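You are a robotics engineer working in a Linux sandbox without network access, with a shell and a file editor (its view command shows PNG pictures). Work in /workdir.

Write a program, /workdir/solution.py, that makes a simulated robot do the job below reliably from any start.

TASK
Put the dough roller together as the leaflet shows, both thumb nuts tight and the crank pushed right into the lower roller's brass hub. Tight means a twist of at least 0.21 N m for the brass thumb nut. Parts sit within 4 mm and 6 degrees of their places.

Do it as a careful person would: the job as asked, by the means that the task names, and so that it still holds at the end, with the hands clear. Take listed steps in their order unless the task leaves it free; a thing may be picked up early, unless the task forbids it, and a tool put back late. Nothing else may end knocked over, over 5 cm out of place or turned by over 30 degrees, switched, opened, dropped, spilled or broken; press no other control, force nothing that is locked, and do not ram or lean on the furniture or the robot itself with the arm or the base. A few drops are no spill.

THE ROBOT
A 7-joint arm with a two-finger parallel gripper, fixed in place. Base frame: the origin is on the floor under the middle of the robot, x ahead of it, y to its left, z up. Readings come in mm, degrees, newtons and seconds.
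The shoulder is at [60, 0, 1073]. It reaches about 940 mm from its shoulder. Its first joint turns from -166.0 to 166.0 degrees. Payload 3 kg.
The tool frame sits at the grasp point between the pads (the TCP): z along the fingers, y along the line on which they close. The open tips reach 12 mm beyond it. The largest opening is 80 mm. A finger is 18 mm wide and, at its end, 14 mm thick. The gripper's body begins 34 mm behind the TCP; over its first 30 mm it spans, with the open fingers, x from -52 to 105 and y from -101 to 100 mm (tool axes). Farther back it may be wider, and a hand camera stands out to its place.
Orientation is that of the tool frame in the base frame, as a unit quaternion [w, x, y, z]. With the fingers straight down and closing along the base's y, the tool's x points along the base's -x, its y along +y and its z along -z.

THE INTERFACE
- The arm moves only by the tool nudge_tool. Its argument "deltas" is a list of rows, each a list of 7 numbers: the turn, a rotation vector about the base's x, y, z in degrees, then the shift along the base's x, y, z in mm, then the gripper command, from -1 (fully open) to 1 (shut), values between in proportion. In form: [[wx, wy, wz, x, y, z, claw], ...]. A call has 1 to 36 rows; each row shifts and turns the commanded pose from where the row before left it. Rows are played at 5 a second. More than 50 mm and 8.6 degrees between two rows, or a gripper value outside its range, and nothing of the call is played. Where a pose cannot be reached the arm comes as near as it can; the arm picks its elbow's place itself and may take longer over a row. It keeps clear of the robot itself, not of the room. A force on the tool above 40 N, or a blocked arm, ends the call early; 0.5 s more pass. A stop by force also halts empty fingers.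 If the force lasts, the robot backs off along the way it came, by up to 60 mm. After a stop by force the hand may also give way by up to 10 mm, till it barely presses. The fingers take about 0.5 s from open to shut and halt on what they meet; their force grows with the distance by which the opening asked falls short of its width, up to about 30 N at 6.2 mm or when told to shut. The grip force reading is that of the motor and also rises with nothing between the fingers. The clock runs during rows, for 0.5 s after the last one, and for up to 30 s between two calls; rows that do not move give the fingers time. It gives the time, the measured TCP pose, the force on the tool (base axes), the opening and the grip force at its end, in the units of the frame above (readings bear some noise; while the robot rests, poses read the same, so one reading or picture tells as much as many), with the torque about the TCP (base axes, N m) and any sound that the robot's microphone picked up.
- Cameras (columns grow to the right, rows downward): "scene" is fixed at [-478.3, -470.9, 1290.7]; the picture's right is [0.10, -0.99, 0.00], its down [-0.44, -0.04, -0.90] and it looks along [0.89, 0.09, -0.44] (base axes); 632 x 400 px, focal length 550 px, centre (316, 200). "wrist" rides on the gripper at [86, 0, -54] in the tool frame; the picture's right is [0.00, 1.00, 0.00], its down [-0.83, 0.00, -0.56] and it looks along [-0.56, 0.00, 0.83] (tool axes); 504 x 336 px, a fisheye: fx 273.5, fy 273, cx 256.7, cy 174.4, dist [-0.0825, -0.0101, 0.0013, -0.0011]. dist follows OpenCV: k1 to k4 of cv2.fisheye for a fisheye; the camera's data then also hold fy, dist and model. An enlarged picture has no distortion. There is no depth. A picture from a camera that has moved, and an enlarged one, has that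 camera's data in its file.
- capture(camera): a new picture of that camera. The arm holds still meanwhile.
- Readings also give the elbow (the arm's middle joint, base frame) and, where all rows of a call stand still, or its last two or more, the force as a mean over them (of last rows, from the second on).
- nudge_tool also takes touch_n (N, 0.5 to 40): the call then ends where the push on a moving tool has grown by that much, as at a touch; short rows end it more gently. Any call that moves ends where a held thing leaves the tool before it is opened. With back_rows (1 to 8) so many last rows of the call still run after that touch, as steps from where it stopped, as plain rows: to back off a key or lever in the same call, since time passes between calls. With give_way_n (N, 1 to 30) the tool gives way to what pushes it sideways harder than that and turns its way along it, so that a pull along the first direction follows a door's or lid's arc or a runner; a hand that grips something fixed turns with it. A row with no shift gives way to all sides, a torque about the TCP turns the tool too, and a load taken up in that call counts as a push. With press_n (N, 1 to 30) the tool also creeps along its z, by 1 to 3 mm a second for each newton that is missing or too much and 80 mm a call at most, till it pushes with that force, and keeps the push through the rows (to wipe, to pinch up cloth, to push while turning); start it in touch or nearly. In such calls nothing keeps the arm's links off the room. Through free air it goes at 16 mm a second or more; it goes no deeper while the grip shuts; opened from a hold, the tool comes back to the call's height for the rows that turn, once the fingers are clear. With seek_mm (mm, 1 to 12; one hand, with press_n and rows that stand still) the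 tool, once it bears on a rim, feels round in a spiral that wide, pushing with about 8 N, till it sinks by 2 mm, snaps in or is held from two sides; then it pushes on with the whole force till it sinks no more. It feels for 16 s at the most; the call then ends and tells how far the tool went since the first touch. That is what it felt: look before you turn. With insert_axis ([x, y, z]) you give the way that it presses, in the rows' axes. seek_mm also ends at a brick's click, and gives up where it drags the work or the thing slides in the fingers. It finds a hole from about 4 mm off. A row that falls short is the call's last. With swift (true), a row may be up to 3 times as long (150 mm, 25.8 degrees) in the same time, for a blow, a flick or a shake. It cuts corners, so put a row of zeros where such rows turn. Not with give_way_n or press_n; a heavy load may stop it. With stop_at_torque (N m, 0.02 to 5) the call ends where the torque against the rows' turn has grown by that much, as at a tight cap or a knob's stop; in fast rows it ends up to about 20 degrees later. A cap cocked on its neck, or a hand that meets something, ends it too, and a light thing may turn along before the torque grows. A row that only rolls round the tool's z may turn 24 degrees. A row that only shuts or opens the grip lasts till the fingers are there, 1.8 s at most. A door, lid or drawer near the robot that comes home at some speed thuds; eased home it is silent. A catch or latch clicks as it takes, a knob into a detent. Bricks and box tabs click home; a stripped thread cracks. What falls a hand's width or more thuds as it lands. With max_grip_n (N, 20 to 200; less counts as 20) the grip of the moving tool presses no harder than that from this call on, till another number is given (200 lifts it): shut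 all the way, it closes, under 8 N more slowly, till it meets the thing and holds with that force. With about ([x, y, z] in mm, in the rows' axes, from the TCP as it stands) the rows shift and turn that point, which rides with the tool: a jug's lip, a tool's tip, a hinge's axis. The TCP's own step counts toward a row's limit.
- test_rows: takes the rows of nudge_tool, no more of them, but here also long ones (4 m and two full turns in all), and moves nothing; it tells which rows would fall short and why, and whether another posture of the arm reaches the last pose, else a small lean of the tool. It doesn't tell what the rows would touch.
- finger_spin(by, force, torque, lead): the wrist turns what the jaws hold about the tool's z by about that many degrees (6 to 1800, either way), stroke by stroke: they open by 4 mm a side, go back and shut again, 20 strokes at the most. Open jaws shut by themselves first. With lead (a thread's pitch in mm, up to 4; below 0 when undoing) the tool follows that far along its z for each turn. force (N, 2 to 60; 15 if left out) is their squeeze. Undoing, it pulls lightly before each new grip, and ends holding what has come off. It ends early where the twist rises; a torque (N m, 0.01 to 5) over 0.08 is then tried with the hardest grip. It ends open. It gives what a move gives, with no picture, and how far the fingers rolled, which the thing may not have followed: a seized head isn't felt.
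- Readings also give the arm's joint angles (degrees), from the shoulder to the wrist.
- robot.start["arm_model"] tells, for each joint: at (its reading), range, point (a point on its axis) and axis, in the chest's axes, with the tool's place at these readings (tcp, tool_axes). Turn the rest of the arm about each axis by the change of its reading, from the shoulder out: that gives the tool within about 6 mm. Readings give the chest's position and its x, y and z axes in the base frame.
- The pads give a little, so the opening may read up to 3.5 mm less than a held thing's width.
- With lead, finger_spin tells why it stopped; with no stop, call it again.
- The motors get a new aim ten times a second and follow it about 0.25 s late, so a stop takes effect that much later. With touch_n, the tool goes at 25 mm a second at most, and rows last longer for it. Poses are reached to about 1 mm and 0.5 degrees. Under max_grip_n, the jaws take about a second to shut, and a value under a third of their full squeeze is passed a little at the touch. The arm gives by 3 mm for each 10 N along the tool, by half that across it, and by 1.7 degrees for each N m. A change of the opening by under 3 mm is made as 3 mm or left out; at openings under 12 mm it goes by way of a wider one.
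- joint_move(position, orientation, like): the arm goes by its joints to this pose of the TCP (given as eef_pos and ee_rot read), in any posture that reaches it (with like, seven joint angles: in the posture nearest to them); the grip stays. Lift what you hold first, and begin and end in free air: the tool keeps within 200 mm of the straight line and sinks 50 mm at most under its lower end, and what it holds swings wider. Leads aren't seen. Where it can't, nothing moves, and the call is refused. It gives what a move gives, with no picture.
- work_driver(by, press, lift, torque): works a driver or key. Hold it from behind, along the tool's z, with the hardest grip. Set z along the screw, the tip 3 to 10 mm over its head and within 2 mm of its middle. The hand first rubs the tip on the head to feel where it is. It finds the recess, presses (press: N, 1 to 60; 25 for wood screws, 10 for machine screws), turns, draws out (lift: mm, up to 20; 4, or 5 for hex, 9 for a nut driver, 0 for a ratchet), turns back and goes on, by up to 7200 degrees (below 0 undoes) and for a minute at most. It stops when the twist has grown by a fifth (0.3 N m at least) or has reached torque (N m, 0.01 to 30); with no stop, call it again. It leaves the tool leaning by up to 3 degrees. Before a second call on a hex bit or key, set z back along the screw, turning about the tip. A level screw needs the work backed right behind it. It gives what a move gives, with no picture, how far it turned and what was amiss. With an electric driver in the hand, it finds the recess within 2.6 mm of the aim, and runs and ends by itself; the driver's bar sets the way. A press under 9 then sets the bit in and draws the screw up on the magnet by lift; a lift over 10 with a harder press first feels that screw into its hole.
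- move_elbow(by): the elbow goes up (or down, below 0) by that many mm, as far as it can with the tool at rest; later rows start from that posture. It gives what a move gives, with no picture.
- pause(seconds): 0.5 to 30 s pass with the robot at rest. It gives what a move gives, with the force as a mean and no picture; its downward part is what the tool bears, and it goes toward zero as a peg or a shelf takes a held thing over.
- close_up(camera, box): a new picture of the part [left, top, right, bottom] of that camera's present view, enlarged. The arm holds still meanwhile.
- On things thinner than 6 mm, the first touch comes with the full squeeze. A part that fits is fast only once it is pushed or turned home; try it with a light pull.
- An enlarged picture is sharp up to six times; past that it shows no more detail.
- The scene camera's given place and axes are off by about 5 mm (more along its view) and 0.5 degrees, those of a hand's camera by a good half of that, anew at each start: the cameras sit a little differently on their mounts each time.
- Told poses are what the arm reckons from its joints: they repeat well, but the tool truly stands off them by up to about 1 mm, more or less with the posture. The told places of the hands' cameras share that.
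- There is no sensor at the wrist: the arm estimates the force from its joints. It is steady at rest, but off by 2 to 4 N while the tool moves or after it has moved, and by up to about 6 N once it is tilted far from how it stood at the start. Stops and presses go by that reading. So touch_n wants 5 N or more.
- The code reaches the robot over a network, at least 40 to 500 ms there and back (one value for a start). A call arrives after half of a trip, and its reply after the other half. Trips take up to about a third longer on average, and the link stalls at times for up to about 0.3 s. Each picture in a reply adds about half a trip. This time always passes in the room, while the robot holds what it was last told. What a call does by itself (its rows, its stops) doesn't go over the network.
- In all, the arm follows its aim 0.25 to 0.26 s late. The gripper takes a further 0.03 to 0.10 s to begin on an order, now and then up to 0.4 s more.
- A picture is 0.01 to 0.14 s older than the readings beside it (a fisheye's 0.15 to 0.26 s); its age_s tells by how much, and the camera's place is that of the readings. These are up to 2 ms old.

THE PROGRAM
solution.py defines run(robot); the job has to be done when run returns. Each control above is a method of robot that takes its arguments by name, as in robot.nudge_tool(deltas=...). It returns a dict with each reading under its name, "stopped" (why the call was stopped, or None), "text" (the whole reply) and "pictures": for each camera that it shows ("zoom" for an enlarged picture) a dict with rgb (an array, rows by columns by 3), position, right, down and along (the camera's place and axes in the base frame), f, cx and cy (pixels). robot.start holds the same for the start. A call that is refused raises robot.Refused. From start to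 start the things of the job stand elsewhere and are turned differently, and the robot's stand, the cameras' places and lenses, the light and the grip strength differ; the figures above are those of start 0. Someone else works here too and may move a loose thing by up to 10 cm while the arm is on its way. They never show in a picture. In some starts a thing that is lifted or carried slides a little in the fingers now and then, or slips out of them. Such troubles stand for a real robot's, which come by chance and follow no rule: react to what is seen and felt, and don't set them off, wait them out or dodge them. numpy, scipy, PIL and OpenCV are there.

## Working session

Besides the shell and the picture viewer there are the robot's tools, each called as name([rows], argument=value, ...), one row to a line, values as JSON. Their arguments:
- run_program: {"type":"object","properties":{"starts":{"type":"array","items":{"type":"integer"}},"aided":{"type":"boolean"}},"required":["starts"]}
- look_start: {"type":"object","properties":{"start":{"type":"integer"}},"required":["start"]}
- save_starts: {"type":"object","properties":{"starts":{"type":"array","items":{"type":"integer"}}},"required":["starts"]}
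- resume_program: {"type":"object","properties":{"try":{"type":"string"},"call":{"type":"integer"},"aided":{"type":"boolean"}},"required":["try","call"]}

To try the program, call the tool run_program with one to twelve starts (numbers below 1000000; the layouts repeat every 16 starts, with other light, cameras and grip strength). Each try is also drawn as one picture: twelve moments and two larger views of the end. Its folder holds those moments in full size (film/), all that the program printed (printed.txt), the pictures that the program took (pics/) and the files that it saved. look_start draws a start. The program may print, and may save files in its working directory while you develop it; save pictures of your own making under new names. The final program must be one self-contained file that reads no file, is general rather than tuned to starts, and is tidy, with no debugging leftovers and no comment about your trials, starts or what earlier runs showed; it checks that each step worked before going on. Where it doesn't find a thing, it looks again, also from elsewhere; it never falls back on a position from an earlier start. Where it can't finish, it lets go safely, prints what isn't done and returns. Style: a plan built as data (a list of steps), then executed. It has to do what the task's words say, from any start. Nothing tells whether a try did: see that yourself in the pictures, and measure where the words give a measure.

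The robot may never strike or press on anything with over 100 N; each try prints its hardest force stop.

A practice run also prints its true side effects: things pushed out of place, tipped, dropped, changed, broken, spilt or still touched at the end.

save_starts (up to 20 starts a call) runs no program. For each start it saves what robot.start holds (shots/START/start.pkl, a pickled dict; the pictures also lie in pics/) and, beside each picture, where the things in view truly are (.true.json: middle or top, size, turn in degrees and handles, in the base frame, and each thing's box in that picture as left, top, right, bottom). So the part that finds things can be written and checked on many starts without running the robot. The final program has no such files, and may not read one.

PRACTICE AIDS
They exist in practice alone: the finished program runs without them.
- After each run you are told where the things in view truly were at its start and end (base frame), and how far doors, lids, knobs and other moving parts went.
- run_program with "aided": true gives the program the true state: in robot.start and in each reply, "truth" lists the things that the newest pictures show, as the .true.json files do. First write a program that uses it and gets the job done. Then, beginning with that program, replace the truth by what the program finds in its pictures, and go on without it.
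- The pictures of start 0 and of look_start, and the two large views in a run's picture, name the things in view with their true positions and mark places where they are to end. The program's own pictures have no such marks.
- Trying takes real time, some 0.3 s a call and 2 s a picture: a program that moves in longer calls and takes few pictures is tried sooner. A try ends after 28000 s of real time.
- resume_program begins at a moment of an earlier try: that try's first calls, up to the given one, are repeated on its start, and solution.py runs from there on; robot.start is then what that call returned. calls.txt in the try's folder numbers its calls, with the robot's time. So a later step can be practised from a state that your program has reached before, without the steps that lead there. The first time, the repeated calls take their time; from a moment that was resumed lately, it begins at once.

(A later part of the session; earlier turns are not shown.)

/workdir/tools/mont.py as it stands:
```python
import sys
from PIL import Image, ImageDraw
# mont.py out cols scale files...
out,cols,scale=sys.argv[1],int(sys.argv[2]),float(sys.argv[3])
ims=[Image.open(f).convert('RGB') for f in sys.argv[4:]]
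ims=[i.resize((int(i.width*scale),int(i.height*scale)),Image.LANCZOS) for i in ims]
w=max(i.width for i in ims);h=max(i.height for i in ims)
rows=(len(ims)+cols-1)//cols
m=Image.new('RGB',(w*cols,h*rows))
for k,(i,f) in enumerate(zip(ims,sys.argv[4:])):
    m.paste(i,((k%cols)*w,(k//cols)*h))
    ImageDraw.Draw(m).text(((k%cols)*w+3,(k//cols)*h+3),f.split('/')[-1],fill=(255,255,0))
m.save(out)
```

```bash
cd /workdir && sed -n 205,300p src/70_job.py
```

```text
        before = frame.pose
        if self.refine(frame) < FAIR:
            for _, pose in self.survey.guesses(frame.kind, SAME)[:1]:
                world.move_frame(min((pose @ twin for twin in HALF_TURNS), key=lambda one: apart(one, before)[1]))
                self.refine(frame)
        world.move_frame(frame.pose)
        self.measure_frame()
        for thing in world.things:
            self.survey.blank(thing)
        self.find_parts()

    def choose_side(self, step):
        """Makes +x the crank's end: the right one as seen from the frame's lettering."""
        world, frame = self.world, self.world.frame
        if carry(inverse(frame.pose), self.arm.shoulder)[1] > 0:
            frame.pose = frame.pose @ HALF_TURNS[1]
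        face = carry(frame.pose, dots((-95, 95), (-75, -75), (7, 13), (381, 1, 7)))
        view = self.view_of(face[::50], heading(frame.pose[:3, 1]), 0, 250, frame, 40)
        line = cv2.remap(view.image, view.project(face).reshape(381, 7, 2).astype(np.float32), None, cv2.INTER_LINEAR)
        line = np.log(line.mean((1, 2)) + 0.01)[None]
        grain = abs(cv2.GaussianBlur(line, (0, 0), 1.5) - cv2.GaussianBlur(line, (0, 0), 8))[0]
        lettered = np.median(grain[110:270]) > 2.5 * np.median(np.r_[grain[:90], grain[-90:]])
        if not lettered:
            frame.pose = frame.pose @ HALF_TURNS[1]

    # ------------------------------------------------------------ taking and putting down

    def inspect(self, thing):
        """Finds the pose of a part that may lie aslant or on something, in close views from three sides.

        If it is not there, the survey's next guess takes its place.
        """
        world, kind, middle = self.world, thing.kind, thing.middle
        points = np.vstack([carry(thing.pose, kind.shape.corners) + way for way in box((-20, 20), (-20, 20), (0, 20))])
        views, fits = [], []
        for side in (-70, 40, 150):
            with suppress(Trouble):
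                views.append(self.view_of(points, self.bearing(middle) + side, 0, 130 + 1.5 * kind.shape.radius, thing))
        for rest in kind.rests if kind.small else [None]:
            if rest is None:
                pose, step = shift(z=12) @ thing.pose, 4
                spans, pivot = (16, 16, 20, 25 * ("roller" not in kind.name), 25, 10), pose @ shift(*kind.shape.middle)
            else:
                pose, step = shift(*(middle - carry(rest, kind.shape.middle))[:2], world.table + 12) @ rest, 3
                spans, pivot = (18, 18, 12, 26, 26, 180), None
            fits.append(locate(kind.seen(pose), pose, views, spans, world.near(middle, thing), pivot, step, tries=6))
        thing.pose, thing.doubt, thing.inspected = best_of(fits).pose, 1.0, True
        if best_of(fits).support < (GOOD if kind.small else FAIR):
            world.things.remove(thing)
            self.find_parts()

    def sight(self, thing):
        """Measures a loose thing in a close view; tells whether it lay about where it was thought to."""
        view = self.arm.look(carry(thing.pose, thing.shape.corners), 14)
        found = self.match(thing, [view], (9, 9, 0.6), 1, SURE)
        if found.support < (FAIR if thing.inspected else CLEAR if thing.kind.small else GOOD):
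            if thing.inspected or found.support < FAIR and not self.wary:
                thing.stray = False
                raise Trouble(f"the {thing.kind.name} is not where it was")
            thing.doubt = VAGUE
            return False
        pose = min((found.pose @ spin for spin in thing.kind.spins), key=lambda one: apart(one, thing.pose)[1])
        distance, angle = apart(pose, thing.pose)
        thing.pose, thing.doubt = pose, 1.0
        return distance < 6 and angle < 12

    def take(self, thing, grasp, opening):
        """Picks a thing up; tells False if a closer look calls for another plan."""
        arm, world = self.arm, self.world
        self.set_jaws(opening)
        self.travel(world.above(thing.pose @ grasp.pose))
        if not self.sight(thing) or not world.taking(thing, grasp):
            return False
        tool = thing.pose @ grasp.pose
        arm.settle(world.above(tool))
        over = arm.aim
        self.move(shift(z=tool[2, 3] - arm.pose[2, 3]) @ over, touch_n=TOUCH, mm=5)
        if arm.pose[2, 3] - tool[2, 3] > 2.5:
            self.move(over, mm=20)
            raise Trouble(f"the fingers met something on their way to the {thing.kind.name}")
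        arm.open_to(0)
        if abs(arm.gap - grasp.width) > min(3.0, 0.5 * grasp.width):
            arm.open_to(opening)
            self.move(over, mm=20)
            raise Trouble(f"the fingers did not close on the {thing.kind.name} as they should")
        world.things.remove(thing)
        self.held, self.grasp, thing.stray, thing.inspected = thing, grasp, False, False
        self.move(shift(z=12) @ arm.aim, mm=6)
        self.move(over, mm=20)
        return True

    def check_grasp(self, beside=(), others=()):
        """Measures how the held part sits in the fingers, in a view that also holds the points beside it."""
        part, arm = self.held, self.arm
        view = arm.look(np.vstack([carry(arm.pose @ inverse(self.grasp.pose), part.shape.corners), *beside]), 8)
        found = locate(part.shape, view.tool @ inverse(self.grasp.pose), [view], part.kind.play, others, view.tool)
```

```bash
cd /workdir && cat src/60_plan.py src/80_run.py src/00_base.py src/10_shapes.py
```

```text
# ---------------------------------------------------------------- the plan


@dataclass
class Step:
    text: str
    action: str                          # the method of Job that does it
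    part: str = None
    seat: np.ndarray = None              # the part's place in the frame's axes
    hover: float = 0.0                   # the distance from the seat at which the part is still free
    drop: float = 0.0                    # the distance from the seat at which it may be let go
    spans: tuple = (2, 2, 8, 3, 3, 3)    # how far from the seat it is looked for, along and about the seat's axes
    way: tuple = (0, 0, 1)               # from the seat to where the part comes from
    firm: bool = False                   # it gets a second, harder push even where the first one felt the stop
    beyond: float = 2.5                  # how far past the seat the hand feels for the stop


LOWER_AXLE, UPPER_AXLE, NUT_SEAT, SOCKET_DEPTH = 89.3, 136.3, 166.5, 25.8
ROLLER_SPANS, NUT_SPANS = (4, 2, 8, 0, 4, 2), (2, 2, 8, 3, 3, 0)
PLAN = [
    Step("find the frame and the leaflet", "find_frame"),
    Step("measure the frame", "measure_frame"),
    Step("find the parts", "find_parts"),
    Step("choose the crank's side", "choose_side"),
    Step("make room for the crank", "make_room"),
    Step("flour pan onto the base", "put_in", "flour pan", shift(z=22), 142, 7),
    Step("first lower bearing block", "put_in", "bearing block", shift(SLOT_X, 0, 50.5), 112, 48),
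    Step("second lower bearing block", "put_in", "bearing block", shift(-SLOT_X, 0, 50.5), 112, 48),
    Step("drive roller", "put_in", "drive roller", shift(z=LOWER_AXLE), 100, 4, ROLLER_SPANS),
    Step("turn its socket within the hand's reach", "turn_socket"),
    Step("first upper bearing block", "put_in", "bearing block", shift(SLOT_X, 0, 97.5), 65, 6),
    Step("second upper bearing block", "put_in", "bearing block", shift(-SLOT_X, 0, 97.5), 65, 6),
    Step("plain roller", "put_in", "plain roller", shift(z=UPPER_AXLE), 53, 3, ROLLER_SPANS),
    Step("first pressure pad", "put_in", "pressure pad", shift(SLOT_X, 0, 144.5), 19, 9),
    Step("second pressure pad", "put_in", "pressure pad", shift(-SLOT_X, 0, 144.5), 19, 9),
    Step("bridge plate", "put_in", "bridge plate", shift(z=160.5), 28, 3),
    Step("first thumb nut", "put_in", "thumb nut", shift(*STUDS[0], NUT_SEAT + 7.3), 15, 2, NUT_SPANS),
    Step("second thumb nut", "put_in", "thumb nut", shift(*STUDS[1], NUT_SEAT + 7.3), 15, 2, NUT_SPANS),
    Step("run both thumb nuts down", "run_down"),
    Step("tighten both thumb nuts", "tighten"),
    Step("measure the frame again", "measure_frame"),
    Step("crank into the brass hub", "put_crank", "crank", shift(HUB_END - SOCKET_DEPTH, 0, LOWER_AXLE),
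         SOCKET_DEPTH + 7, 0, (8, 1, 1, 180, 1, 1), way=(1, 0, 0), firm=True, beyond=8),
]


def run(robot):
    job = Job(robot)
    for number, step in enumerate(PLAN):
        if not job.carry_out(step):
            job.withdraw()
            print("Not done:", "; ".join(later.text for later in PLAN[number:]))
            return
    job.withdraw()
    print("The dough roller is put together.")
"""Puts the dough roller together in the leaflet's order.

Lengths are in mm, angles in degrees, forces in N. Poses are 4 x 4 matrices. Every part has an
edge model that is fitted to pictures of the wrist camera: on the table, in the hand and in its seat.
"""
from bisect import bisect_left
from contextlib import contextmanager, suppress
from dataclasses import dataclass, replace
from functools import cached_property, lru_cache
from itertools import chain, product

import cv2
import numpy as np
from scipy.spatial import ConvexHull, KDTree
from scipy.spatial.transform import Rotation

# ---------------------------------------------------------------- poses

X, Y, Z = np.eye(3)


def shift(x=0.0, y=0.0, z=0.0):
    pose = np.eye(4)
    pose[:3, 3] = x, y, z
    return pose


def turn(vector):
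    """The turn about a rotation vector in degrees."""
    pose = np.eye(4)
    pose[:3, :3] = cv2.Rodrigues(np.radians(np.asarray(vector, float)))[0]
    return pose


def nudged(six):
    return shift(*six[:3]) @ turn(six[3:])


def inverse(pose):
    return np.linalg.inv(pose)


def carry(pose, points):
    return np.asarray(points, float) @ pose[:3, :3].T + pose[:3, 3]


def turn_vector(pose):
    return Rotation.from_matrix(pose[:3, :3]).as_rotvec(degrees=True)


def step_between(start, goal):
    """The turn about the base's axes and the shift that lead from one pose to another."""
    return turn_vector(goal @ inverse(start)), goal[:3, 3] - start[:3, 3]


def stepped(pose, angle, offset):
    moved = turn(angle) @ pose
    moved[:3, 3] = pose[:3, 3] + offset
    return moved


def apart(one, other):
    """How far two poses differ: (mm, degrees)."""
    angle, offset = step_between(one, other)
    return np.linalg.norm(offset), np.linalg.norm(angle)


def heading(vector):
    return np.degrees(np.arctan2(vector[1], vector[0]))


def wrapped(angle, middle=0.0, period=360.0):
    return (angle - middle + period / 2) % period - period / 2 + middle


def unit(vectors):
    return vectors / (np.linalg.norm(vectors, axis=-1, keepdims=True) + 1e-12)


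def thinned(items, most):
    return items[np.linspace(0, len(items) - 1, min(len(items), most)).astype(int)]


def downward(yaw, pitch=0.0):
    """Fingers down; at yaw 0 the camera is on the -x side, and a pitch raises the camera."""
    return turn(yaw * Z) @ turn(180 * Y) @ turn(pitch * Y)


# ---------------------------------------------------------------- shapes


def box(xs, ys, zs):
    return np.array([(x, y, z) for x in xs for y in ys for z in zs], float)


def ring(axis, middle, radius, height, sides=48):
    angles = np.arange(sides) * 2 * np.pi / sides
    flat = np.array(middle) + radius * np.c_[np.cos(angles), np.sin(angles)]
    return np.insert(flat, axis, height, axis=1)


def rod(axis, middle, radius, ends, sides=48):
    return np.vstack([ring(axis, middle, radius, end, sides) for end in ends])


def outline(half_x, half_y, radius, z):
    """A level rectangle with rounded corners."""
    angles = np.radians([90 * corner + part for corner in range(4) for part in np.linspace(0, 90, 5)])
    signs = np.repeat([(1, 1), (-1, 1), (-1, -1), (1, -1)], 5, axis=0)
    flat = signs * (half_x - radius, half_y - radius) + radius * np.c_[np.cos(angles), np.sin(angles)]
    return np.insert(flat, 2, z, axis=1)


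def slab(half_x, half_y, radius, zs):
    return np.vstack([outline(half_x, half_y, radius, z) for z in zs])


FAR = 30.0                               # more room than this counts as free air


class Shape:
    """A union of convex solids, with points along the edges that a picture can show.

    loops are further edges, each as (corners, normal of the face that they lie in).
    shows picks the points of the solids' edges that are clear enough to be used.
    """

    def __init__(self, solids, spacing=1.0, loops=(), shows=None):
        self.solids = solids
        self.corners = np.vstack(solids)
        hulls = [ConvexHull(solid) for solid in solids]
        planes = [np.unique(hull.equations.round(5), axis=0) for hull in hulls]
        self.normals, self.levels = np.vstack(planes)[:, :3].T, np.vstack(planes)[:, 3]
        self.firsts = np.cumsum([0] + [len(some) for some in planes[:-1]])   # where each solid's planes begin
        self.faces = np.vstack([hull.points[hull.simplices] for hull in hulls])
        edges = []
        for hull in hulls:
            normals = hull.equations[:, :3]
            for face, (corners, neighbours) in enumerate(zip(hull.simplices, hull.neighbors)):
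                for k, other in enumerate(neighbours):
                    if other > face and normals[face] @ normals[other] < 0.9999:
                        edges.append((*hull.points[np.delete(corners, k)], normals[face], normals[other]))
        rows = self._along(edges, spacing)
        points, first, second = rows[:, 0], rows[:, 2], rows[:, 3]
        self.wire = points[np.unique((points / 3).round(), axis=0, return_index=True)[1]]
        self.middle = (self.corners.min(0) + self.corners.max(0)) / 2
        self.radius = np.linalg.norm(self.corners - self.middle, axis=1).max()
        free = (self.distance(points + 0.3 * first - 0.05 * second) > 0.01) \
            & (self.distance(points + 0.3 * second - 0.05 * first) > 0.01)
        rows = rows[free & shows(points)] if shows else rows[free]
        sharp = (rows[:, 2] * rows[:, 3]).sum(1) < 0.75
        for corners, normal in loops:
            more = self._along([(a, b, normal, normal) for a, b in zip(corners, np.roll(corners, 1, 0))], spacing)
            rows, sharp = np.concatenate([rows, more]), np.r_[sharp, np.ones(len(more), bool)]
        self.points, self.tangents, self.first, self.second = rows.transpose(1, 0, 2)
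        self.sharp = sharp

    @staticmethod
    def _along(edges, spacing):
        rows = []
        for a, b, first, second in edges:
            count = max(1, round(np.linalg.norm(b - a) / spacing))
            rows += [(a + (b - a) * (k + 0.5) / count, unit(b - a), first, second) for k in range(count)]
        return np.array(rows)

    def distance(self, points):
        """A lower bound of the points' distance from the shape; below zero inside it."""
        return np.maximum.reduceat(points @ self.normals + self.levels, self.firsts, axis=1).min(1)

    def gap_to(self, other, pose):
        """The room between this shape and another, which stands at the pose in this one's axes."""
        room = FAR
        for one, points in ((self, carry(pose, other.wire)), (other, carry(inverse(pose), self.wire))):
            near = ((points > one.corners.min(0) - FAR) & (points < one.corners.max(0) + FAR)).all(1)
            if near.any():
                room = min(room, one.distance(points[near]).min())
        return room

    def hides(self, points, eye, margin=-0.05):
        """Which points the shape, grown by the margin, hides from the eye."""
        height = points @ self.normals + self.levels - margin
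        slope = eye @ self.normals + self.levels - margin - height + 1e-9
        crossing = -height / slope
        enter = np.maximum.reduceat(np.where(slope < 0, crossing, 0.0), self.firsts, axis=1)
        leave = np.minimum.reduceat(np.where(slope > 0, crossing, 1.0), self.firsts, axis=1)
        return (np.maximum(enter, 0.0) < np.minimum(leave, 1.0)).any(1)

    def facing(self, eye):
        """The indices of the edge points that face the eye, given in the shape's own axes."""
        rays = eye - self.points
        one, other = (np.einsum("ij,ij->i", rays, normals) > 0 for normals in (self.first, self.second))
        return np.flatnonzero((one != other) | (one & other & self.sharp))


BOTH = (1, -1)
SLOT_X = 85.0                            # the uprights' middles, from the frame's middle
STUDS = ((85.0, 26.0), (-85.0, -26.0))
POST_TOP, STUD_TOP = 156.5, 182.0


def frame_shape():
    solids = [slab(112, 75, 10, (0, 22))]
    for s, stud in zip(BOTH, STUDS):
        xs = (77.15 * s, 92.85 * s)
        solids += [box(xs, (-35.8, 35.8), (22, 50)), box(xs, (-55.6, 55.6), (22, 27)),
                   box((-59.7, 59.7), (56.6 * s, 64.4 * s), (22, 27.8)),
                   rod(2, stud, 4, (POST_TOP, STUD_TOP - 0.6), 16)]
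        for t in BOTH:
            solids.append(np.vstack([box(xs, (12.55 * t, 35.8 * t), (50, POST_TOP - 2.7)),
                                     box(xs, (14.4 * t, 35.8 * t), (POST_TOP - 0.1,))]))
    return Shape(solids, 2.0, shows=lambda p: (abs(p[:, 1]) > 56) | (abs(p[:, 0]) > 95) | (p[:, 2] > 32))


def guide(height):
    """The H section that blocks and pads share."""
    return [box((8.6 * s, 12.5 * s), (-15.9, 15.9), (0, height)) for s in BOTH] \
        + [box((-8.6, 8.6), (-11.8, 11.8), (0, height))]


def block_shape():
    ears = [np.vstack([box((-12.5, 12.5), (6.45 * s, 11.95 * s), (32, 45)),
                       box((-12.5, 12.5), (7.9 * s, 11.95 * s), (46.4,))]) for s in BOTH]
    return Shape(guide(32.1) + ears, 0.7)


def roller_shape(hub, shows=None):
    barrel = np.vstack([rod(0, (0, 0), BARREL, (-69.5, 69.5)), rod(0, (0, 0), BARREL - 1, (-70.5, 70.5))])
    solids = [barrel, rod(0, (0, 0), 6, (-100, 100), 24)] + [rod(0, (0, 0), 11.5, (99.5, HUB_END))] * hub
    return Shape(solids, 1.5, shows=shows)


def socket_shape():
    """The hub alone, with the origin in the mouth of its square socket."""
    mouth = np.array([(0.05, 5.1 * a, 5.1 * b) for a, b in ((1, 1), (-1, 1), (-1, -1), (1, -1))])
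    return Shape([rod(0, (0, 0), 11.5, (99.5 - HUB_END, 0))], 0.5, [(mouth, X)])


def pan_shape():
    walls = []
    for s in BOTH:
        walls += [np.vstack([rod(1, (73.4 * s, 19.4), 0.6, (-50, 50), 12), box((72.8 * s, 74 * s), (-50, 50), (0,))]),
                  np.vstack([rod(0, (54.4 * s, 19.4), 0.6, (-69, 69), 12), box((-69, 69), (53.8 * s, 55 * s), (0,))])]
    return Shape([slab(74, 55, 6, (0, 1))] + walls, 2.0,
                 shows=lambda p: (p[:, 2] < 0.1) | (p[:, 2] > 18.8) & ((abs(p[:, 0]) < 68.9) | (abs(p[:, 1]) < 49.9)))


def plate_shape():
    return Shape([slab(97.7, 35.9, 8, (0, 5.9)), box((-38.5, 38.5), (-6.95, 6.95), (5.9, 23.4))], 1.5,
                 [(ring(2, stud, 4.6, 6.0, 24), Z) for stud in STUDS])


def nut_shape(shows):
    return Shape([rod(2, (0, 0), 14.3, (4, 16.8)), rod(2, (0, 0), 9, (0, 4))], 1.0,
                 [(ring(2, (0, 0), 4.3, 16.9, 32), Z), (ring(2, (0, 0), 4.3, -0.1, 32), -Z)], shows)


def crank_shape():
    """The origin is the shank's tip, x runs along the shank and y towards the handle."""
    solids = [box((0, 30), (-4.7, 4.7), (-4.7, 4.7)), box((30, 34.2), (-7.4, 61.4), (-6.8, 6.8)),
              rod(0, (CRANK_THROW, 0), 8, (34.2, 82.5), 32)]
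    return Shape(solids, 0.8)


def cradle_shape():
    solids = [box((-77, 77), (55 * s, 63 * s), (0, 12)) for s in BOTH]
    for s in BOTH:
        xs = (77 * s, 92.5 * s)
        solids.append(box(xs, (-63.5, 63.5), (0, 21.5)))
        solids += [box(xs, (y - 4, y + 4), (21.5, 31)) for y in (-48, -26, 26, 48)]
    return Shape(solids, 3.0)


def leaflet_shape():
    """The origin is the middle of the board's foot; it leans back towards +y."""
    return Shape([np.vstack([box((-210, 210), (0, 193), (0,)), box((-210, 210), (140, 146), (265,))])], 4.0,
                 shows=lambda p: (p[:, 1] < p[:, 2] + 1) & (p[:, 2] < 200))


@lru_cache(maxsize=None)
def fingers_shape(gap):
    solids = []
    for s in BOTH:
        inner = gap / 2
        solids += [box((-9.5, 9.5), (inner * s, (inner + 15) * s), (-10, TIP)),
                   np.vstack([box((-10, 10), ((inner + 7) * s, (inner + 16) * s), (-8,)),
                              box((-11, 11), ((inner + 11) * s, (inner + 27) * s), (-22, -36))])]
    return Shape(solids, 3.0)


def hand_shape():
    body = np.vstack([box((-20, 20), (-102, 102), (-34, -105)), rod(2, (0, 0), 32, (-90, -107), 12)])
    stalk = np.vstack([box((30,), (-6, 6), (-89, -101)), box((88,), (-6, 6), (-66, -78))])
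    return Shape([body, stalk, carry(MOUNT, box((-13, 13), (-13, 13), (-26, 0))),
                  box((-53, -30), (-15, 15), (-44, -85)), box((-25, 25), (-102, 102), (-105, -148)),
                  rod(2, (0, 0), 47, (-105, -290), 12)], 3.0)


MOUNT = np.array([[0, -0.8257, -0.5641, 86], [1, 0, 0, 0], [0, -0.5641, 0.8257, -54], [0, 0, 0, 1]])
TIP = 12.0                               # how far the finger tips reach beyond the TCP
BARREL, HUB_END, CRANK_THROW = 22.5, 125.2, 54.0
FRAME, BLOCK, PAD = frame_shape(), block_shape(), Shape(guide(15.7), 0.7)
DRIVE, PLAIN, CRADLE = roller_shape(True), roller_shape(False), cradle_shape()
DRIVE_ENDS, PLAIN_ENDS = (roller_shape(hub, lambda p: abs(p[:, 0]) > 66) for hub in (True, False))
NUT, NUT_SIDE, NUT_UNDER = (nut_shape(shows) for shows in (lambda p: p[:, 2] > 16, None, lambda p: p[:, 2] < 4.1))
PAN, PLATE = pan_shape(), plate_shape()
CRANK, SOCKET, LEAFLET, HAND = crank_shape(), socket_shape(), leaflet_shape(), hand_shape()
```

```bash
cd /workdir && grep -n "" runs/041_start117/log.txt | cut -c1-230 | sed -n '/pressure pad/,$p' | head -120
```

```text
26: 184   detect pressure pad (array([127.1, 594. , 748. ]), 'up', array([-0.,  0.,  1.]), 2.5)
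27: 187   detect pressure pad (array([187.1, 551.5, 747.8]), 'up', array([-0., -0.,  1.]), 2.5)
28: 188   detect thumb nut (array([639.2,  28.2, 748.7]), 'up', array([-0.,  0.,  1.]), 2.5)
29: 192   detect thumb nut (array([605. ,  94.8, 748.5]), 'up', array([-0., -0.,  1.]), 2.5)
30: 192 STEP #35 choose the crank's side t 71.9 J [  60  -20   -5  153  -25   26 -139]
31: 215   side yaw -44.094693084981856
32: 215 STEP #37 make room for the crank t 109.2 J [ 36 -18  26 166  15  31   1]
33: 216 STEP #37 flour pan onto the base t 109.2 J [ 36 -18  26 166  15  31   1]
34: 216   take flour pan [511.6 228.4 749.8] cost 0.0 open 18.5 lean 0
35: 224     sight flour pan o2 sup 0.93 n 321 d [-0.7 -2.2 -0.7 -0.   0.1  0.1] at [510.9 226.1 749.1] -48 up [-0. -0.  1.]
36: 235   took True gap 2.5
37: 249     check_grasp flour pan o3 sup 0.81 n 297 d [-0.4 -0.1 -1.2  0.1 -0.3 -0.2]
38: 249     fit frame sup 0.91 n 400 d [-0.1 -0.4 -0.  -0.   0.  -0.2]
39: 260   inserted [-0.5 -0.3  1.4 -0.   0.2  0.3] F [0.6, 0.1, 0.5]
40: 269     check_seat flour pan o4 sup 0.91 n 371 d [-1.3 -0.5  2.1  0.7  0.8  0.3]
41: 273     check_seat flour pan o5 sup 0.94 n 473 d [-1.3  0.4 -1.4 -0.   0.   0.2]
42: 273 STEP #60 first lower bearing block t 153.4 J [  12   10   39  134  -11   39 -146]
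43: 275   take bearing block [140.4 437.8 763.6] cost 0.5 open 40.8 lean 4
44: 280     joint_move #63 [  52.   -9.   -0.  126.   -0.   63. -150.] -> [51.1, -8.9, 0.9, 125.8, -0.1, 63.1, -149.8] None
45: 287     sight bearing block o6 sup 0.93 n 500 d [ 0.1  1.1  0.1  0.   0.  -0.2] at [140.5 439.  763.7] 37 up [-0.  0.  1.]
46: 299   took True gap 24.8
47: 313     check_grasp bearing block o7 sup 0.76 n 484 d [-0.9  0.  -0.9 -0.2  0.4  0. ]
48: 313     fit frame sup 0.79 n 360 d [ 0.2  0.1 -0.1  0.  -0.  -0.1]
49: 321   inserted [ 0.3  0.4 41.7  0.2  0.3  0.2] F [0.6, 0.9, 0.7]
50: 330     check_seat bearing block o8 sup 0.92 n 500 d [-0.1  0.5  1.1 -0.  -0.3  0.3]
51: 330 STEP #83 second lower bearing block t 197.1 J [ 34  -1   6 144   0  37 -85]
52: 331   take bearing block [425.4 548.5 763.3] cost 0.5 open 40.8 lean 4
53: 339     sight bearing block o9 sup 0.95 n 500 d [-0.   0.1  0.2  0.  -0.   3.3] at [425.3 548.6 763.5] -6 up [0. 0. 1.]
54: 352   took True gap 24.8
55: 369     check_grasp bearing block o10 sup 0.88 n 496 d [-0.1 -0.1 -0.5 -0.1  0.3 -0.1]
56: 369     fit frame sup 0.95 n 356 d [-0.1 -0.1 -0.1 -0.  -0.   0.1]
57: 386   inserted [ 0.4  0.3 34.8 -0.3 -0.1  0.2] F [-0.2, 1.0, 1.0]
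58: 394     check_seat bearing block o11 sup 0.93 n 500 d [0.4 0.5 0.6 0.3 0.2 0.3]
59: 394 STEP #109 drive roller t 237.4 J [ 54   3   7 139  -1  38 -84]
60: 394   take drive roller [179.1 664.7 767.8] cost 0.5 open 60.4 lean 12
61: 400     sight drive roller o12 sup 0.71 n 280 d [1.1 0.3 0.2 0.  0.  0.1] at [180.1 665.  768. ] -53 up [-0.  0.  1.]
62: 400   took False gap 60.8
63: 400   take drive roller [180.1 665.  768. ] cost 2.0 open 60.4 lean 4
64: 405     sight drive roller o13 sup 0.78 n 292 d [-0.1  0.  -0.1  0.   0.   0. ] at [180.  665.1 767.9] -53 up [-0.  0.  1.]
65: 416   took True gap 44.2
66: 430     check_grasp drive roller o14 sup 0.96 n 348 d [-1.   0.  -0.7  0.   0.   0. ]
67: 430     fit frame sup 0.82 n 276 d [-0.  -0.1  0.   0.   0.  -0. ]
68: 442     stop #129 ommanded pose now lies on the row's line, as far along as the tool got [352.3, 364.2, 832.3] F [0.2, -0.5, -4.0] gap 44.2
69: 442   inserted [-0.4  0.6  0.4  0.   0.3 -0.1] F [0.2, -0.5, -4.0]
70: 449     check_seat drive roller o15 sup 0.87 n 384 d [ 0.   0.7  0.3  0.   0.3 -0. ]
71: 449 STEP #133 turn its socket within the hand's reach t 276.8 J [ 46  -8  -1 140   0  48 -91]
72: 449 STEP #133 first upper bearing block t 276.8 J [ 46  -8  -1 140   0  48 -91]
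73: 449   take bearing block [ 32.9 439.5 763.6] cost 0.5 open 40.8 lean 4
74: 456     sight bearing block o16 sup 0.92 n 500 d [ 0.2  2.1  0.3  0.  -0.   0.4] at [ 33.1 441.6 763.8] -82 up [-0.  0.  1.]
75: 469   took True gap 24.8
76: 487     check_grasp bearing block o17 sup 0.90 n 491 d [-1.3 -0.1  0.6 -0.   0.6 -0.1]
77: 487     fit frame sup 0.95 n 153 d [-0.   0.2 -0.  -0.   0.  -0.1]
78: 498     stop #150 ommanded pose now lies on the row's line, as far along as the tool got [393.0, 322.6, 881.1] F [0.5, 0.4, 0.9] gap 24.8
79: 498   inserted [-0.1 -0.2  0.7  0.2  0.2 -0.1] F [0.5, 0.4, 0.9]
80: 504     check_seat bearing block o18 sup 0.93 n 389 d [ 0.   0.4  0.9 -0.2  0.  -0.1]
81: 504 STEP #154 second upper bearing block t 311.3 J [ 40  -3   5 144   0  39  -2]
82: 505   take bearing block [388.1 596.4 763.4] cost 2.0 open 39.7 lean 0
83: 511     sight bearing block o19 sup 0.92 n 500 d [-0.3  0.2  0.1  0.  -0.  -1. ] at [387.8 596.6 763.5] 38 up [ 0. -0.  1.]
84: 521   took True gap 23.0
85: 521   put_down
86: 537     stop #169 ommanded pose now lies on the row's line, as far along as the tool got [23.8, 515.4, 787.9] F [0.3, 0.3, -0.5] gap 23.0
87: 539   take bearing block [ 24.7 515.2 763.5] cost 0.5 open 40.8 lean 4
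88: 545     sight bearing block o20 sup 0.94 n 500 d [-0.9 -0.1  0.3  0.  -0.   0.7] at [ 23.8 515.1 763.8] 151 up [-0. -0.  1.]
89: 556   took True gap 24.8
90: 575     check_grasp bearing block o21 sup 0.90 n 498 d [-0.6 -0.   0.2  0.   0.4 -0.1]
91: 575     fit frame sup 0.95 n 356 d [-0.2  0.2 -0.1 -0.  -0.   0. ]
92: 591     stop #192 ommanded pose now lies on the row's line, as far along as the tool got [270.8, 441.7, 880.7] F [0.1, -1.5, 1.2] gap 24.8
93: 591   inserted [-0.9 -0.   0.7 -0.1  0.1 -0.1] F [0.1, -1.5, 1.2]
94: 597     check_seat bearing block o22 sup 0.87 n 437 d [-1.  -0.3  0.8  0.2 -0.  -0.4]
95: 597 STEP #196 plain roller t 377.9 J [ 20  11  44 127  -5  56  21]
96: 597   take plain roller [230.  719.3 767.7] cost 1.25 open 60.4 lean 13
97: 603     joint_move #199 [ 64.  -9.  -0. 126.  -0.  63.  18.] -> [62.2, -9.2, 1.8, 126.2, 0.1, 62.7, 18.2] None
98: 609     sight plain roller o23 sup 0.66 n 232 d [ 1.3  0.7  0.2  0.   0.  -0.5] at [231.3 720.  768. ] -53 up [-0. -0.  1.]
99: 620   took True gap 44.2
100: 633     check_grasp plain roller o24 sup 0.90 n 291 d [-0.3 -0.6  0.8 -0.  -0.2  0.2]
101: 633     fit frame sup 0.85 n 173 d [-0.2 -0.  -0.   0.  -0.  -0.1]
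102: 642     stop #216 ommanded pose now lies on the row's line, as far along as the tool got [332.9, 382.3, 880.3] F [-0.5, -0.8, -2.1] gap 44.2
103: 642   inserted [-0.1  0.1 -0.1 -0.   0.1 -0. ] F [-0.5, -0.8, -2.1]
104: 648     check_seat plain roller o25 sup 0.85 n 408 d [ 0.2 -0.2 -0.  -0.   0.7  0.2]
105: 648 STEP #220 first pressure pad t 417.9 J [ 43 -11   5 138   1  53 -89]
106: 649   take pressure pad [127.1 594.  748. ] cost 0.0 open 40.2 lean 0
107: 656     sight pressure pad o26 sup 0.97 n 339 d [-0.1  2.  -0.2 -0.  -0.  -0.1] at [127.  596.  747.8] 49 up [-0. -0.  1.]
108: 668   took True gap 24.2
109: 682     check_grasp pressure pad o27 sup 0.82 n 249 d [-2.2 -0.2  2.3  0.  -1.8 -0. ]
110: 682     fit frame sup 0.93 n 158 d [-0.1  0.1  0.1  0.  -0.  -0.1]
111: 691     stop #242 ommanded pose now lies on the row's line, as far along as the tool got [392.1, 322.2, 916.8] F [2.0, 2.2, 2.6] gap 24.2
112: 694   inserted [-0.5  1.5  6.4  0.2 -0.2 -0.2] F [4.1, 1.7, 6.6]
113: 701     check_seat pressure pad o28 sup 0.98 n 298 d [-0.5  0.6 -0.9  0.4  0.1  0.1]
114: 701 STEP #247 second pressure pad t 456.6 J [ 40  -4   4 142   0  42  -2]
115: 701   take pressure pad [187.1 551.5 747.8] cost 3.0 open 40.2 lean 24
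116: 708     sight pressure pad o29 sup 0.93 n 351 d [ 0.2  1.  -0.1  0.  -0.  -0. ] at [187.3 552.5 747.7] 131 up [ 0. -0.  1.]
117: 718   took True gap 24.2
118: 728     check_grasp pressure pad o30 sup 0.92 n 245 d [-2.   0.   1.6 -0.  -1.2 -0. ]
119: 728     fit frame sup 0.95 n 265 d [ 0.1 -0.3 -0.2 -0.   0.   0.1]
120: 735   inserted [ 0.7 -0.2  7.2 -0.3 -0.2  0. ] F [0.5, -0.1, 0.7]
121: 741     check_seat pressure pad o31 sup 0.68 n 310 d [ 0.4 -1.5  1.7  0.3  1.4  0.1]
122: 746     check_seat pressure pad o32 sup 0.53 n 641 d [ 0.3  0.1  1.7 -1.2  1.2  0.1]
123: 752     check_seat pressure pad o33 sup 0.47 n 994 d [ 0.6 -2.3  0.8 -0.1  0.8 -0.1]
124: 752   TROUBLE #274 put_in the pressure pad does not sit in its place
125: 752   look_again
126: 820     measure_frame frame o34 sup 0.76 n 2000 d [ 0.1  0.5 -0.1  0.  -0.  -0.2]
127: 820     fit frame sup 0.76 n 2000 d [-0.  0.  0.  0.  0. -0.]
128: 820     fit frame sup 0.76 n 2000 d [-0.  0.  0.  0.  0.  0.]
129: 821   detect bridge plate (array([432.4, 117.4, 751.8]), 'up', array([-0.,  0.,  1.]), 2.5)
130: 823     refine cradle o0 sup 0.59 n 2000 d [-0.6  3.9 -0.3  0.   0.   1.7] at [201.5 697.3 755.5] -53 up [-0. -0.  1.]
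131: 823   detect cradle (array([201.5, 697.3, 755.5]), 'up', array([-0., -0.,  1.]), 4.0)
132: 824     refine crank o0 sup 0.54 n 1972 d [ 0.1 -1.  -0.  -0.   0.  -0.1] at [277.4 227.5 748.3] -169 up [0. 0. 1.]
133: 824   detect crank (array([277.4, 227.5, 748.3]), 'up', array([0., 0., 1.]), 2.5)
134: 825     refine pressure pad o0 sup 0.41 n 650 d [ 3.8 -5.2  0.  -0.  -0.   7.3] at [313.5 477.  768.2] 52 up [-0. -0.  1.]
135: 826     refine pressure pad o0 sup 0.53 n 872 d [  7.3  -1.6   0.1   0.   -0.  -59.4] at [361.  300.6 768.2] -59 up [-0.  0.  1.]
136: 827   detect pressure pad None
137: 827   detect thumb nut (array([639.3,  28.3, 748.7]), 'up', array([0., 0., 1.]), 2.5)
138: 827   detect thumb nut (array([604.9,  94.8, 748.6]), 'up', array([-0.,  0.,  1.]), 2.5)
139: 839     check_seat pressure pad o35 sup 0.74 n 359 d [-0.3  2.1  5.6 -0.7 -0.  -1.4]
140: 848     check_seat pressure pad o36 sup 0.56 n 681 d [-0.4  1.8  5.2 -0.6 -0.3 -0.8]
141: 857     check_seat pressure pad o37 sup 0.51 n 1024 d [-0.4  1.9  4.4 -0.7 -0.2 -1.2]
142: 857   TROUBLE #309 put_in no pressure pad is to be seen
143: 857   look_again
144: 939     measure_frame frame o38 sup 0.77 n 2000 d [ 0.4  0.4  0.2 -0.   0.   0.1]
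145: 939     fit frame sup 0.77 n 2000 d [-0.  0.  0.  0.  0. -0.]
```

```bash
cd /workdir && python3 tools/mont.py /tmp/m.jpg 3 1 runs/041_start117/o029*.jpg runs/041_start117/o030*.jpg runs/041_start117/o031*.jpg runs/041_start117/o032*.jpg runs/041_start117/o033*.jpg runs/041_start117/o035*.jpg; python3 -c "
import cv2; print(cv2.imread('/tmp/m.jpg').shape)"; sed -n 300,362p src/70_job.py
```

```text
(1008, 1512, 3)
        found = locate(part.shape, view.tool @ inverse(self.grasp.pose), [view], part.kind.play, others, view.tool)
        if found.support < FAIR:
            raise Trouble(f"the {part.kind.name} does not sit in the fingers as it did")
        self.grasp = replace(self.grasp, pose=inverse(found.pose) @ view.tool)
        return view

    def let_go(self, slack, rise):
        part, self.held = self.held, None
        part.pose = self.arm.pose @ inverse(self.grasp.pose)
        self.world.things.append(part)
        self.arm.open_to(self.grasp.width + slack)
        jaws = self.arm.pose[:3, 1]
        self.move(shift(*(rise * unit(Z - jaws[2] * jaws))) @ self.arm.aim, mm=15)

    def set_down(self, pose):
        part, tool = self.held, pose @ self.grasp.pose
        over = self.world.above(tool)
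        self.travel(shift(z=25) @ over)
        if self.move(shift(z=25) @ tool, mm=20):
            raise Trouble("the arm was stopped on its way")
        self.move(shift(z=-8) @ tool, touch_n=TOUCH, mm=3)
        self.let_go(12, over[2, 3] - self.arm.pose[2, 3])
        part.pose, part.doubt = pose, 3.0

    def put_down(self):
        """Sets the held part down on a free spot of the table, or else where it was taken from."""
        pose = self.world.spot(self.held, self.grasp)
        try:
            self.set_down(self.held.pose if pose is None else pose)
        except Trouble:
            if not self.held:
                raise
            self.set_down(self.held.pose)

    def fetch(self, step):
        """Takes a part for a step, first standing it up or moving it or its neighbours if need be."""
        world = self.world
        for _ in range(14):
            parts = world.loose(step.part)
            if not parts:
                raise Trouble(f"no {step.part} is to be seen")
            direct = parts[0].doubt < VAGUE and world.choose(step)
            choice = direct or parts[0].doubt < VAGUE and world.choose_aside(step)
            if not choice:
                parts = [part for part in parts if not part.inspected]
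                if not parts:
                    break
                self.inspect(parts[0])
            elif self.take(*choice):
                if direct:
                    return
                self.put_down()
        raise Trouble(f"the hand can't get at the {step.part}")

    # ------------------------------------------------------------ fitting

    def line_up(self, step):
        """Brings the held part before its seat and measures both; gives the frame's pose and the placing."""
        world, part, looked = self.world, self.held, None
        frame, seat = world.frame, step.seat
        for _ in range(4):
            placing = looked is not None and world.placing(replace(step, seat=seat), self.grasp, twins=[SAME])
            placing = placing or world.placing(step, self.grasp)
```

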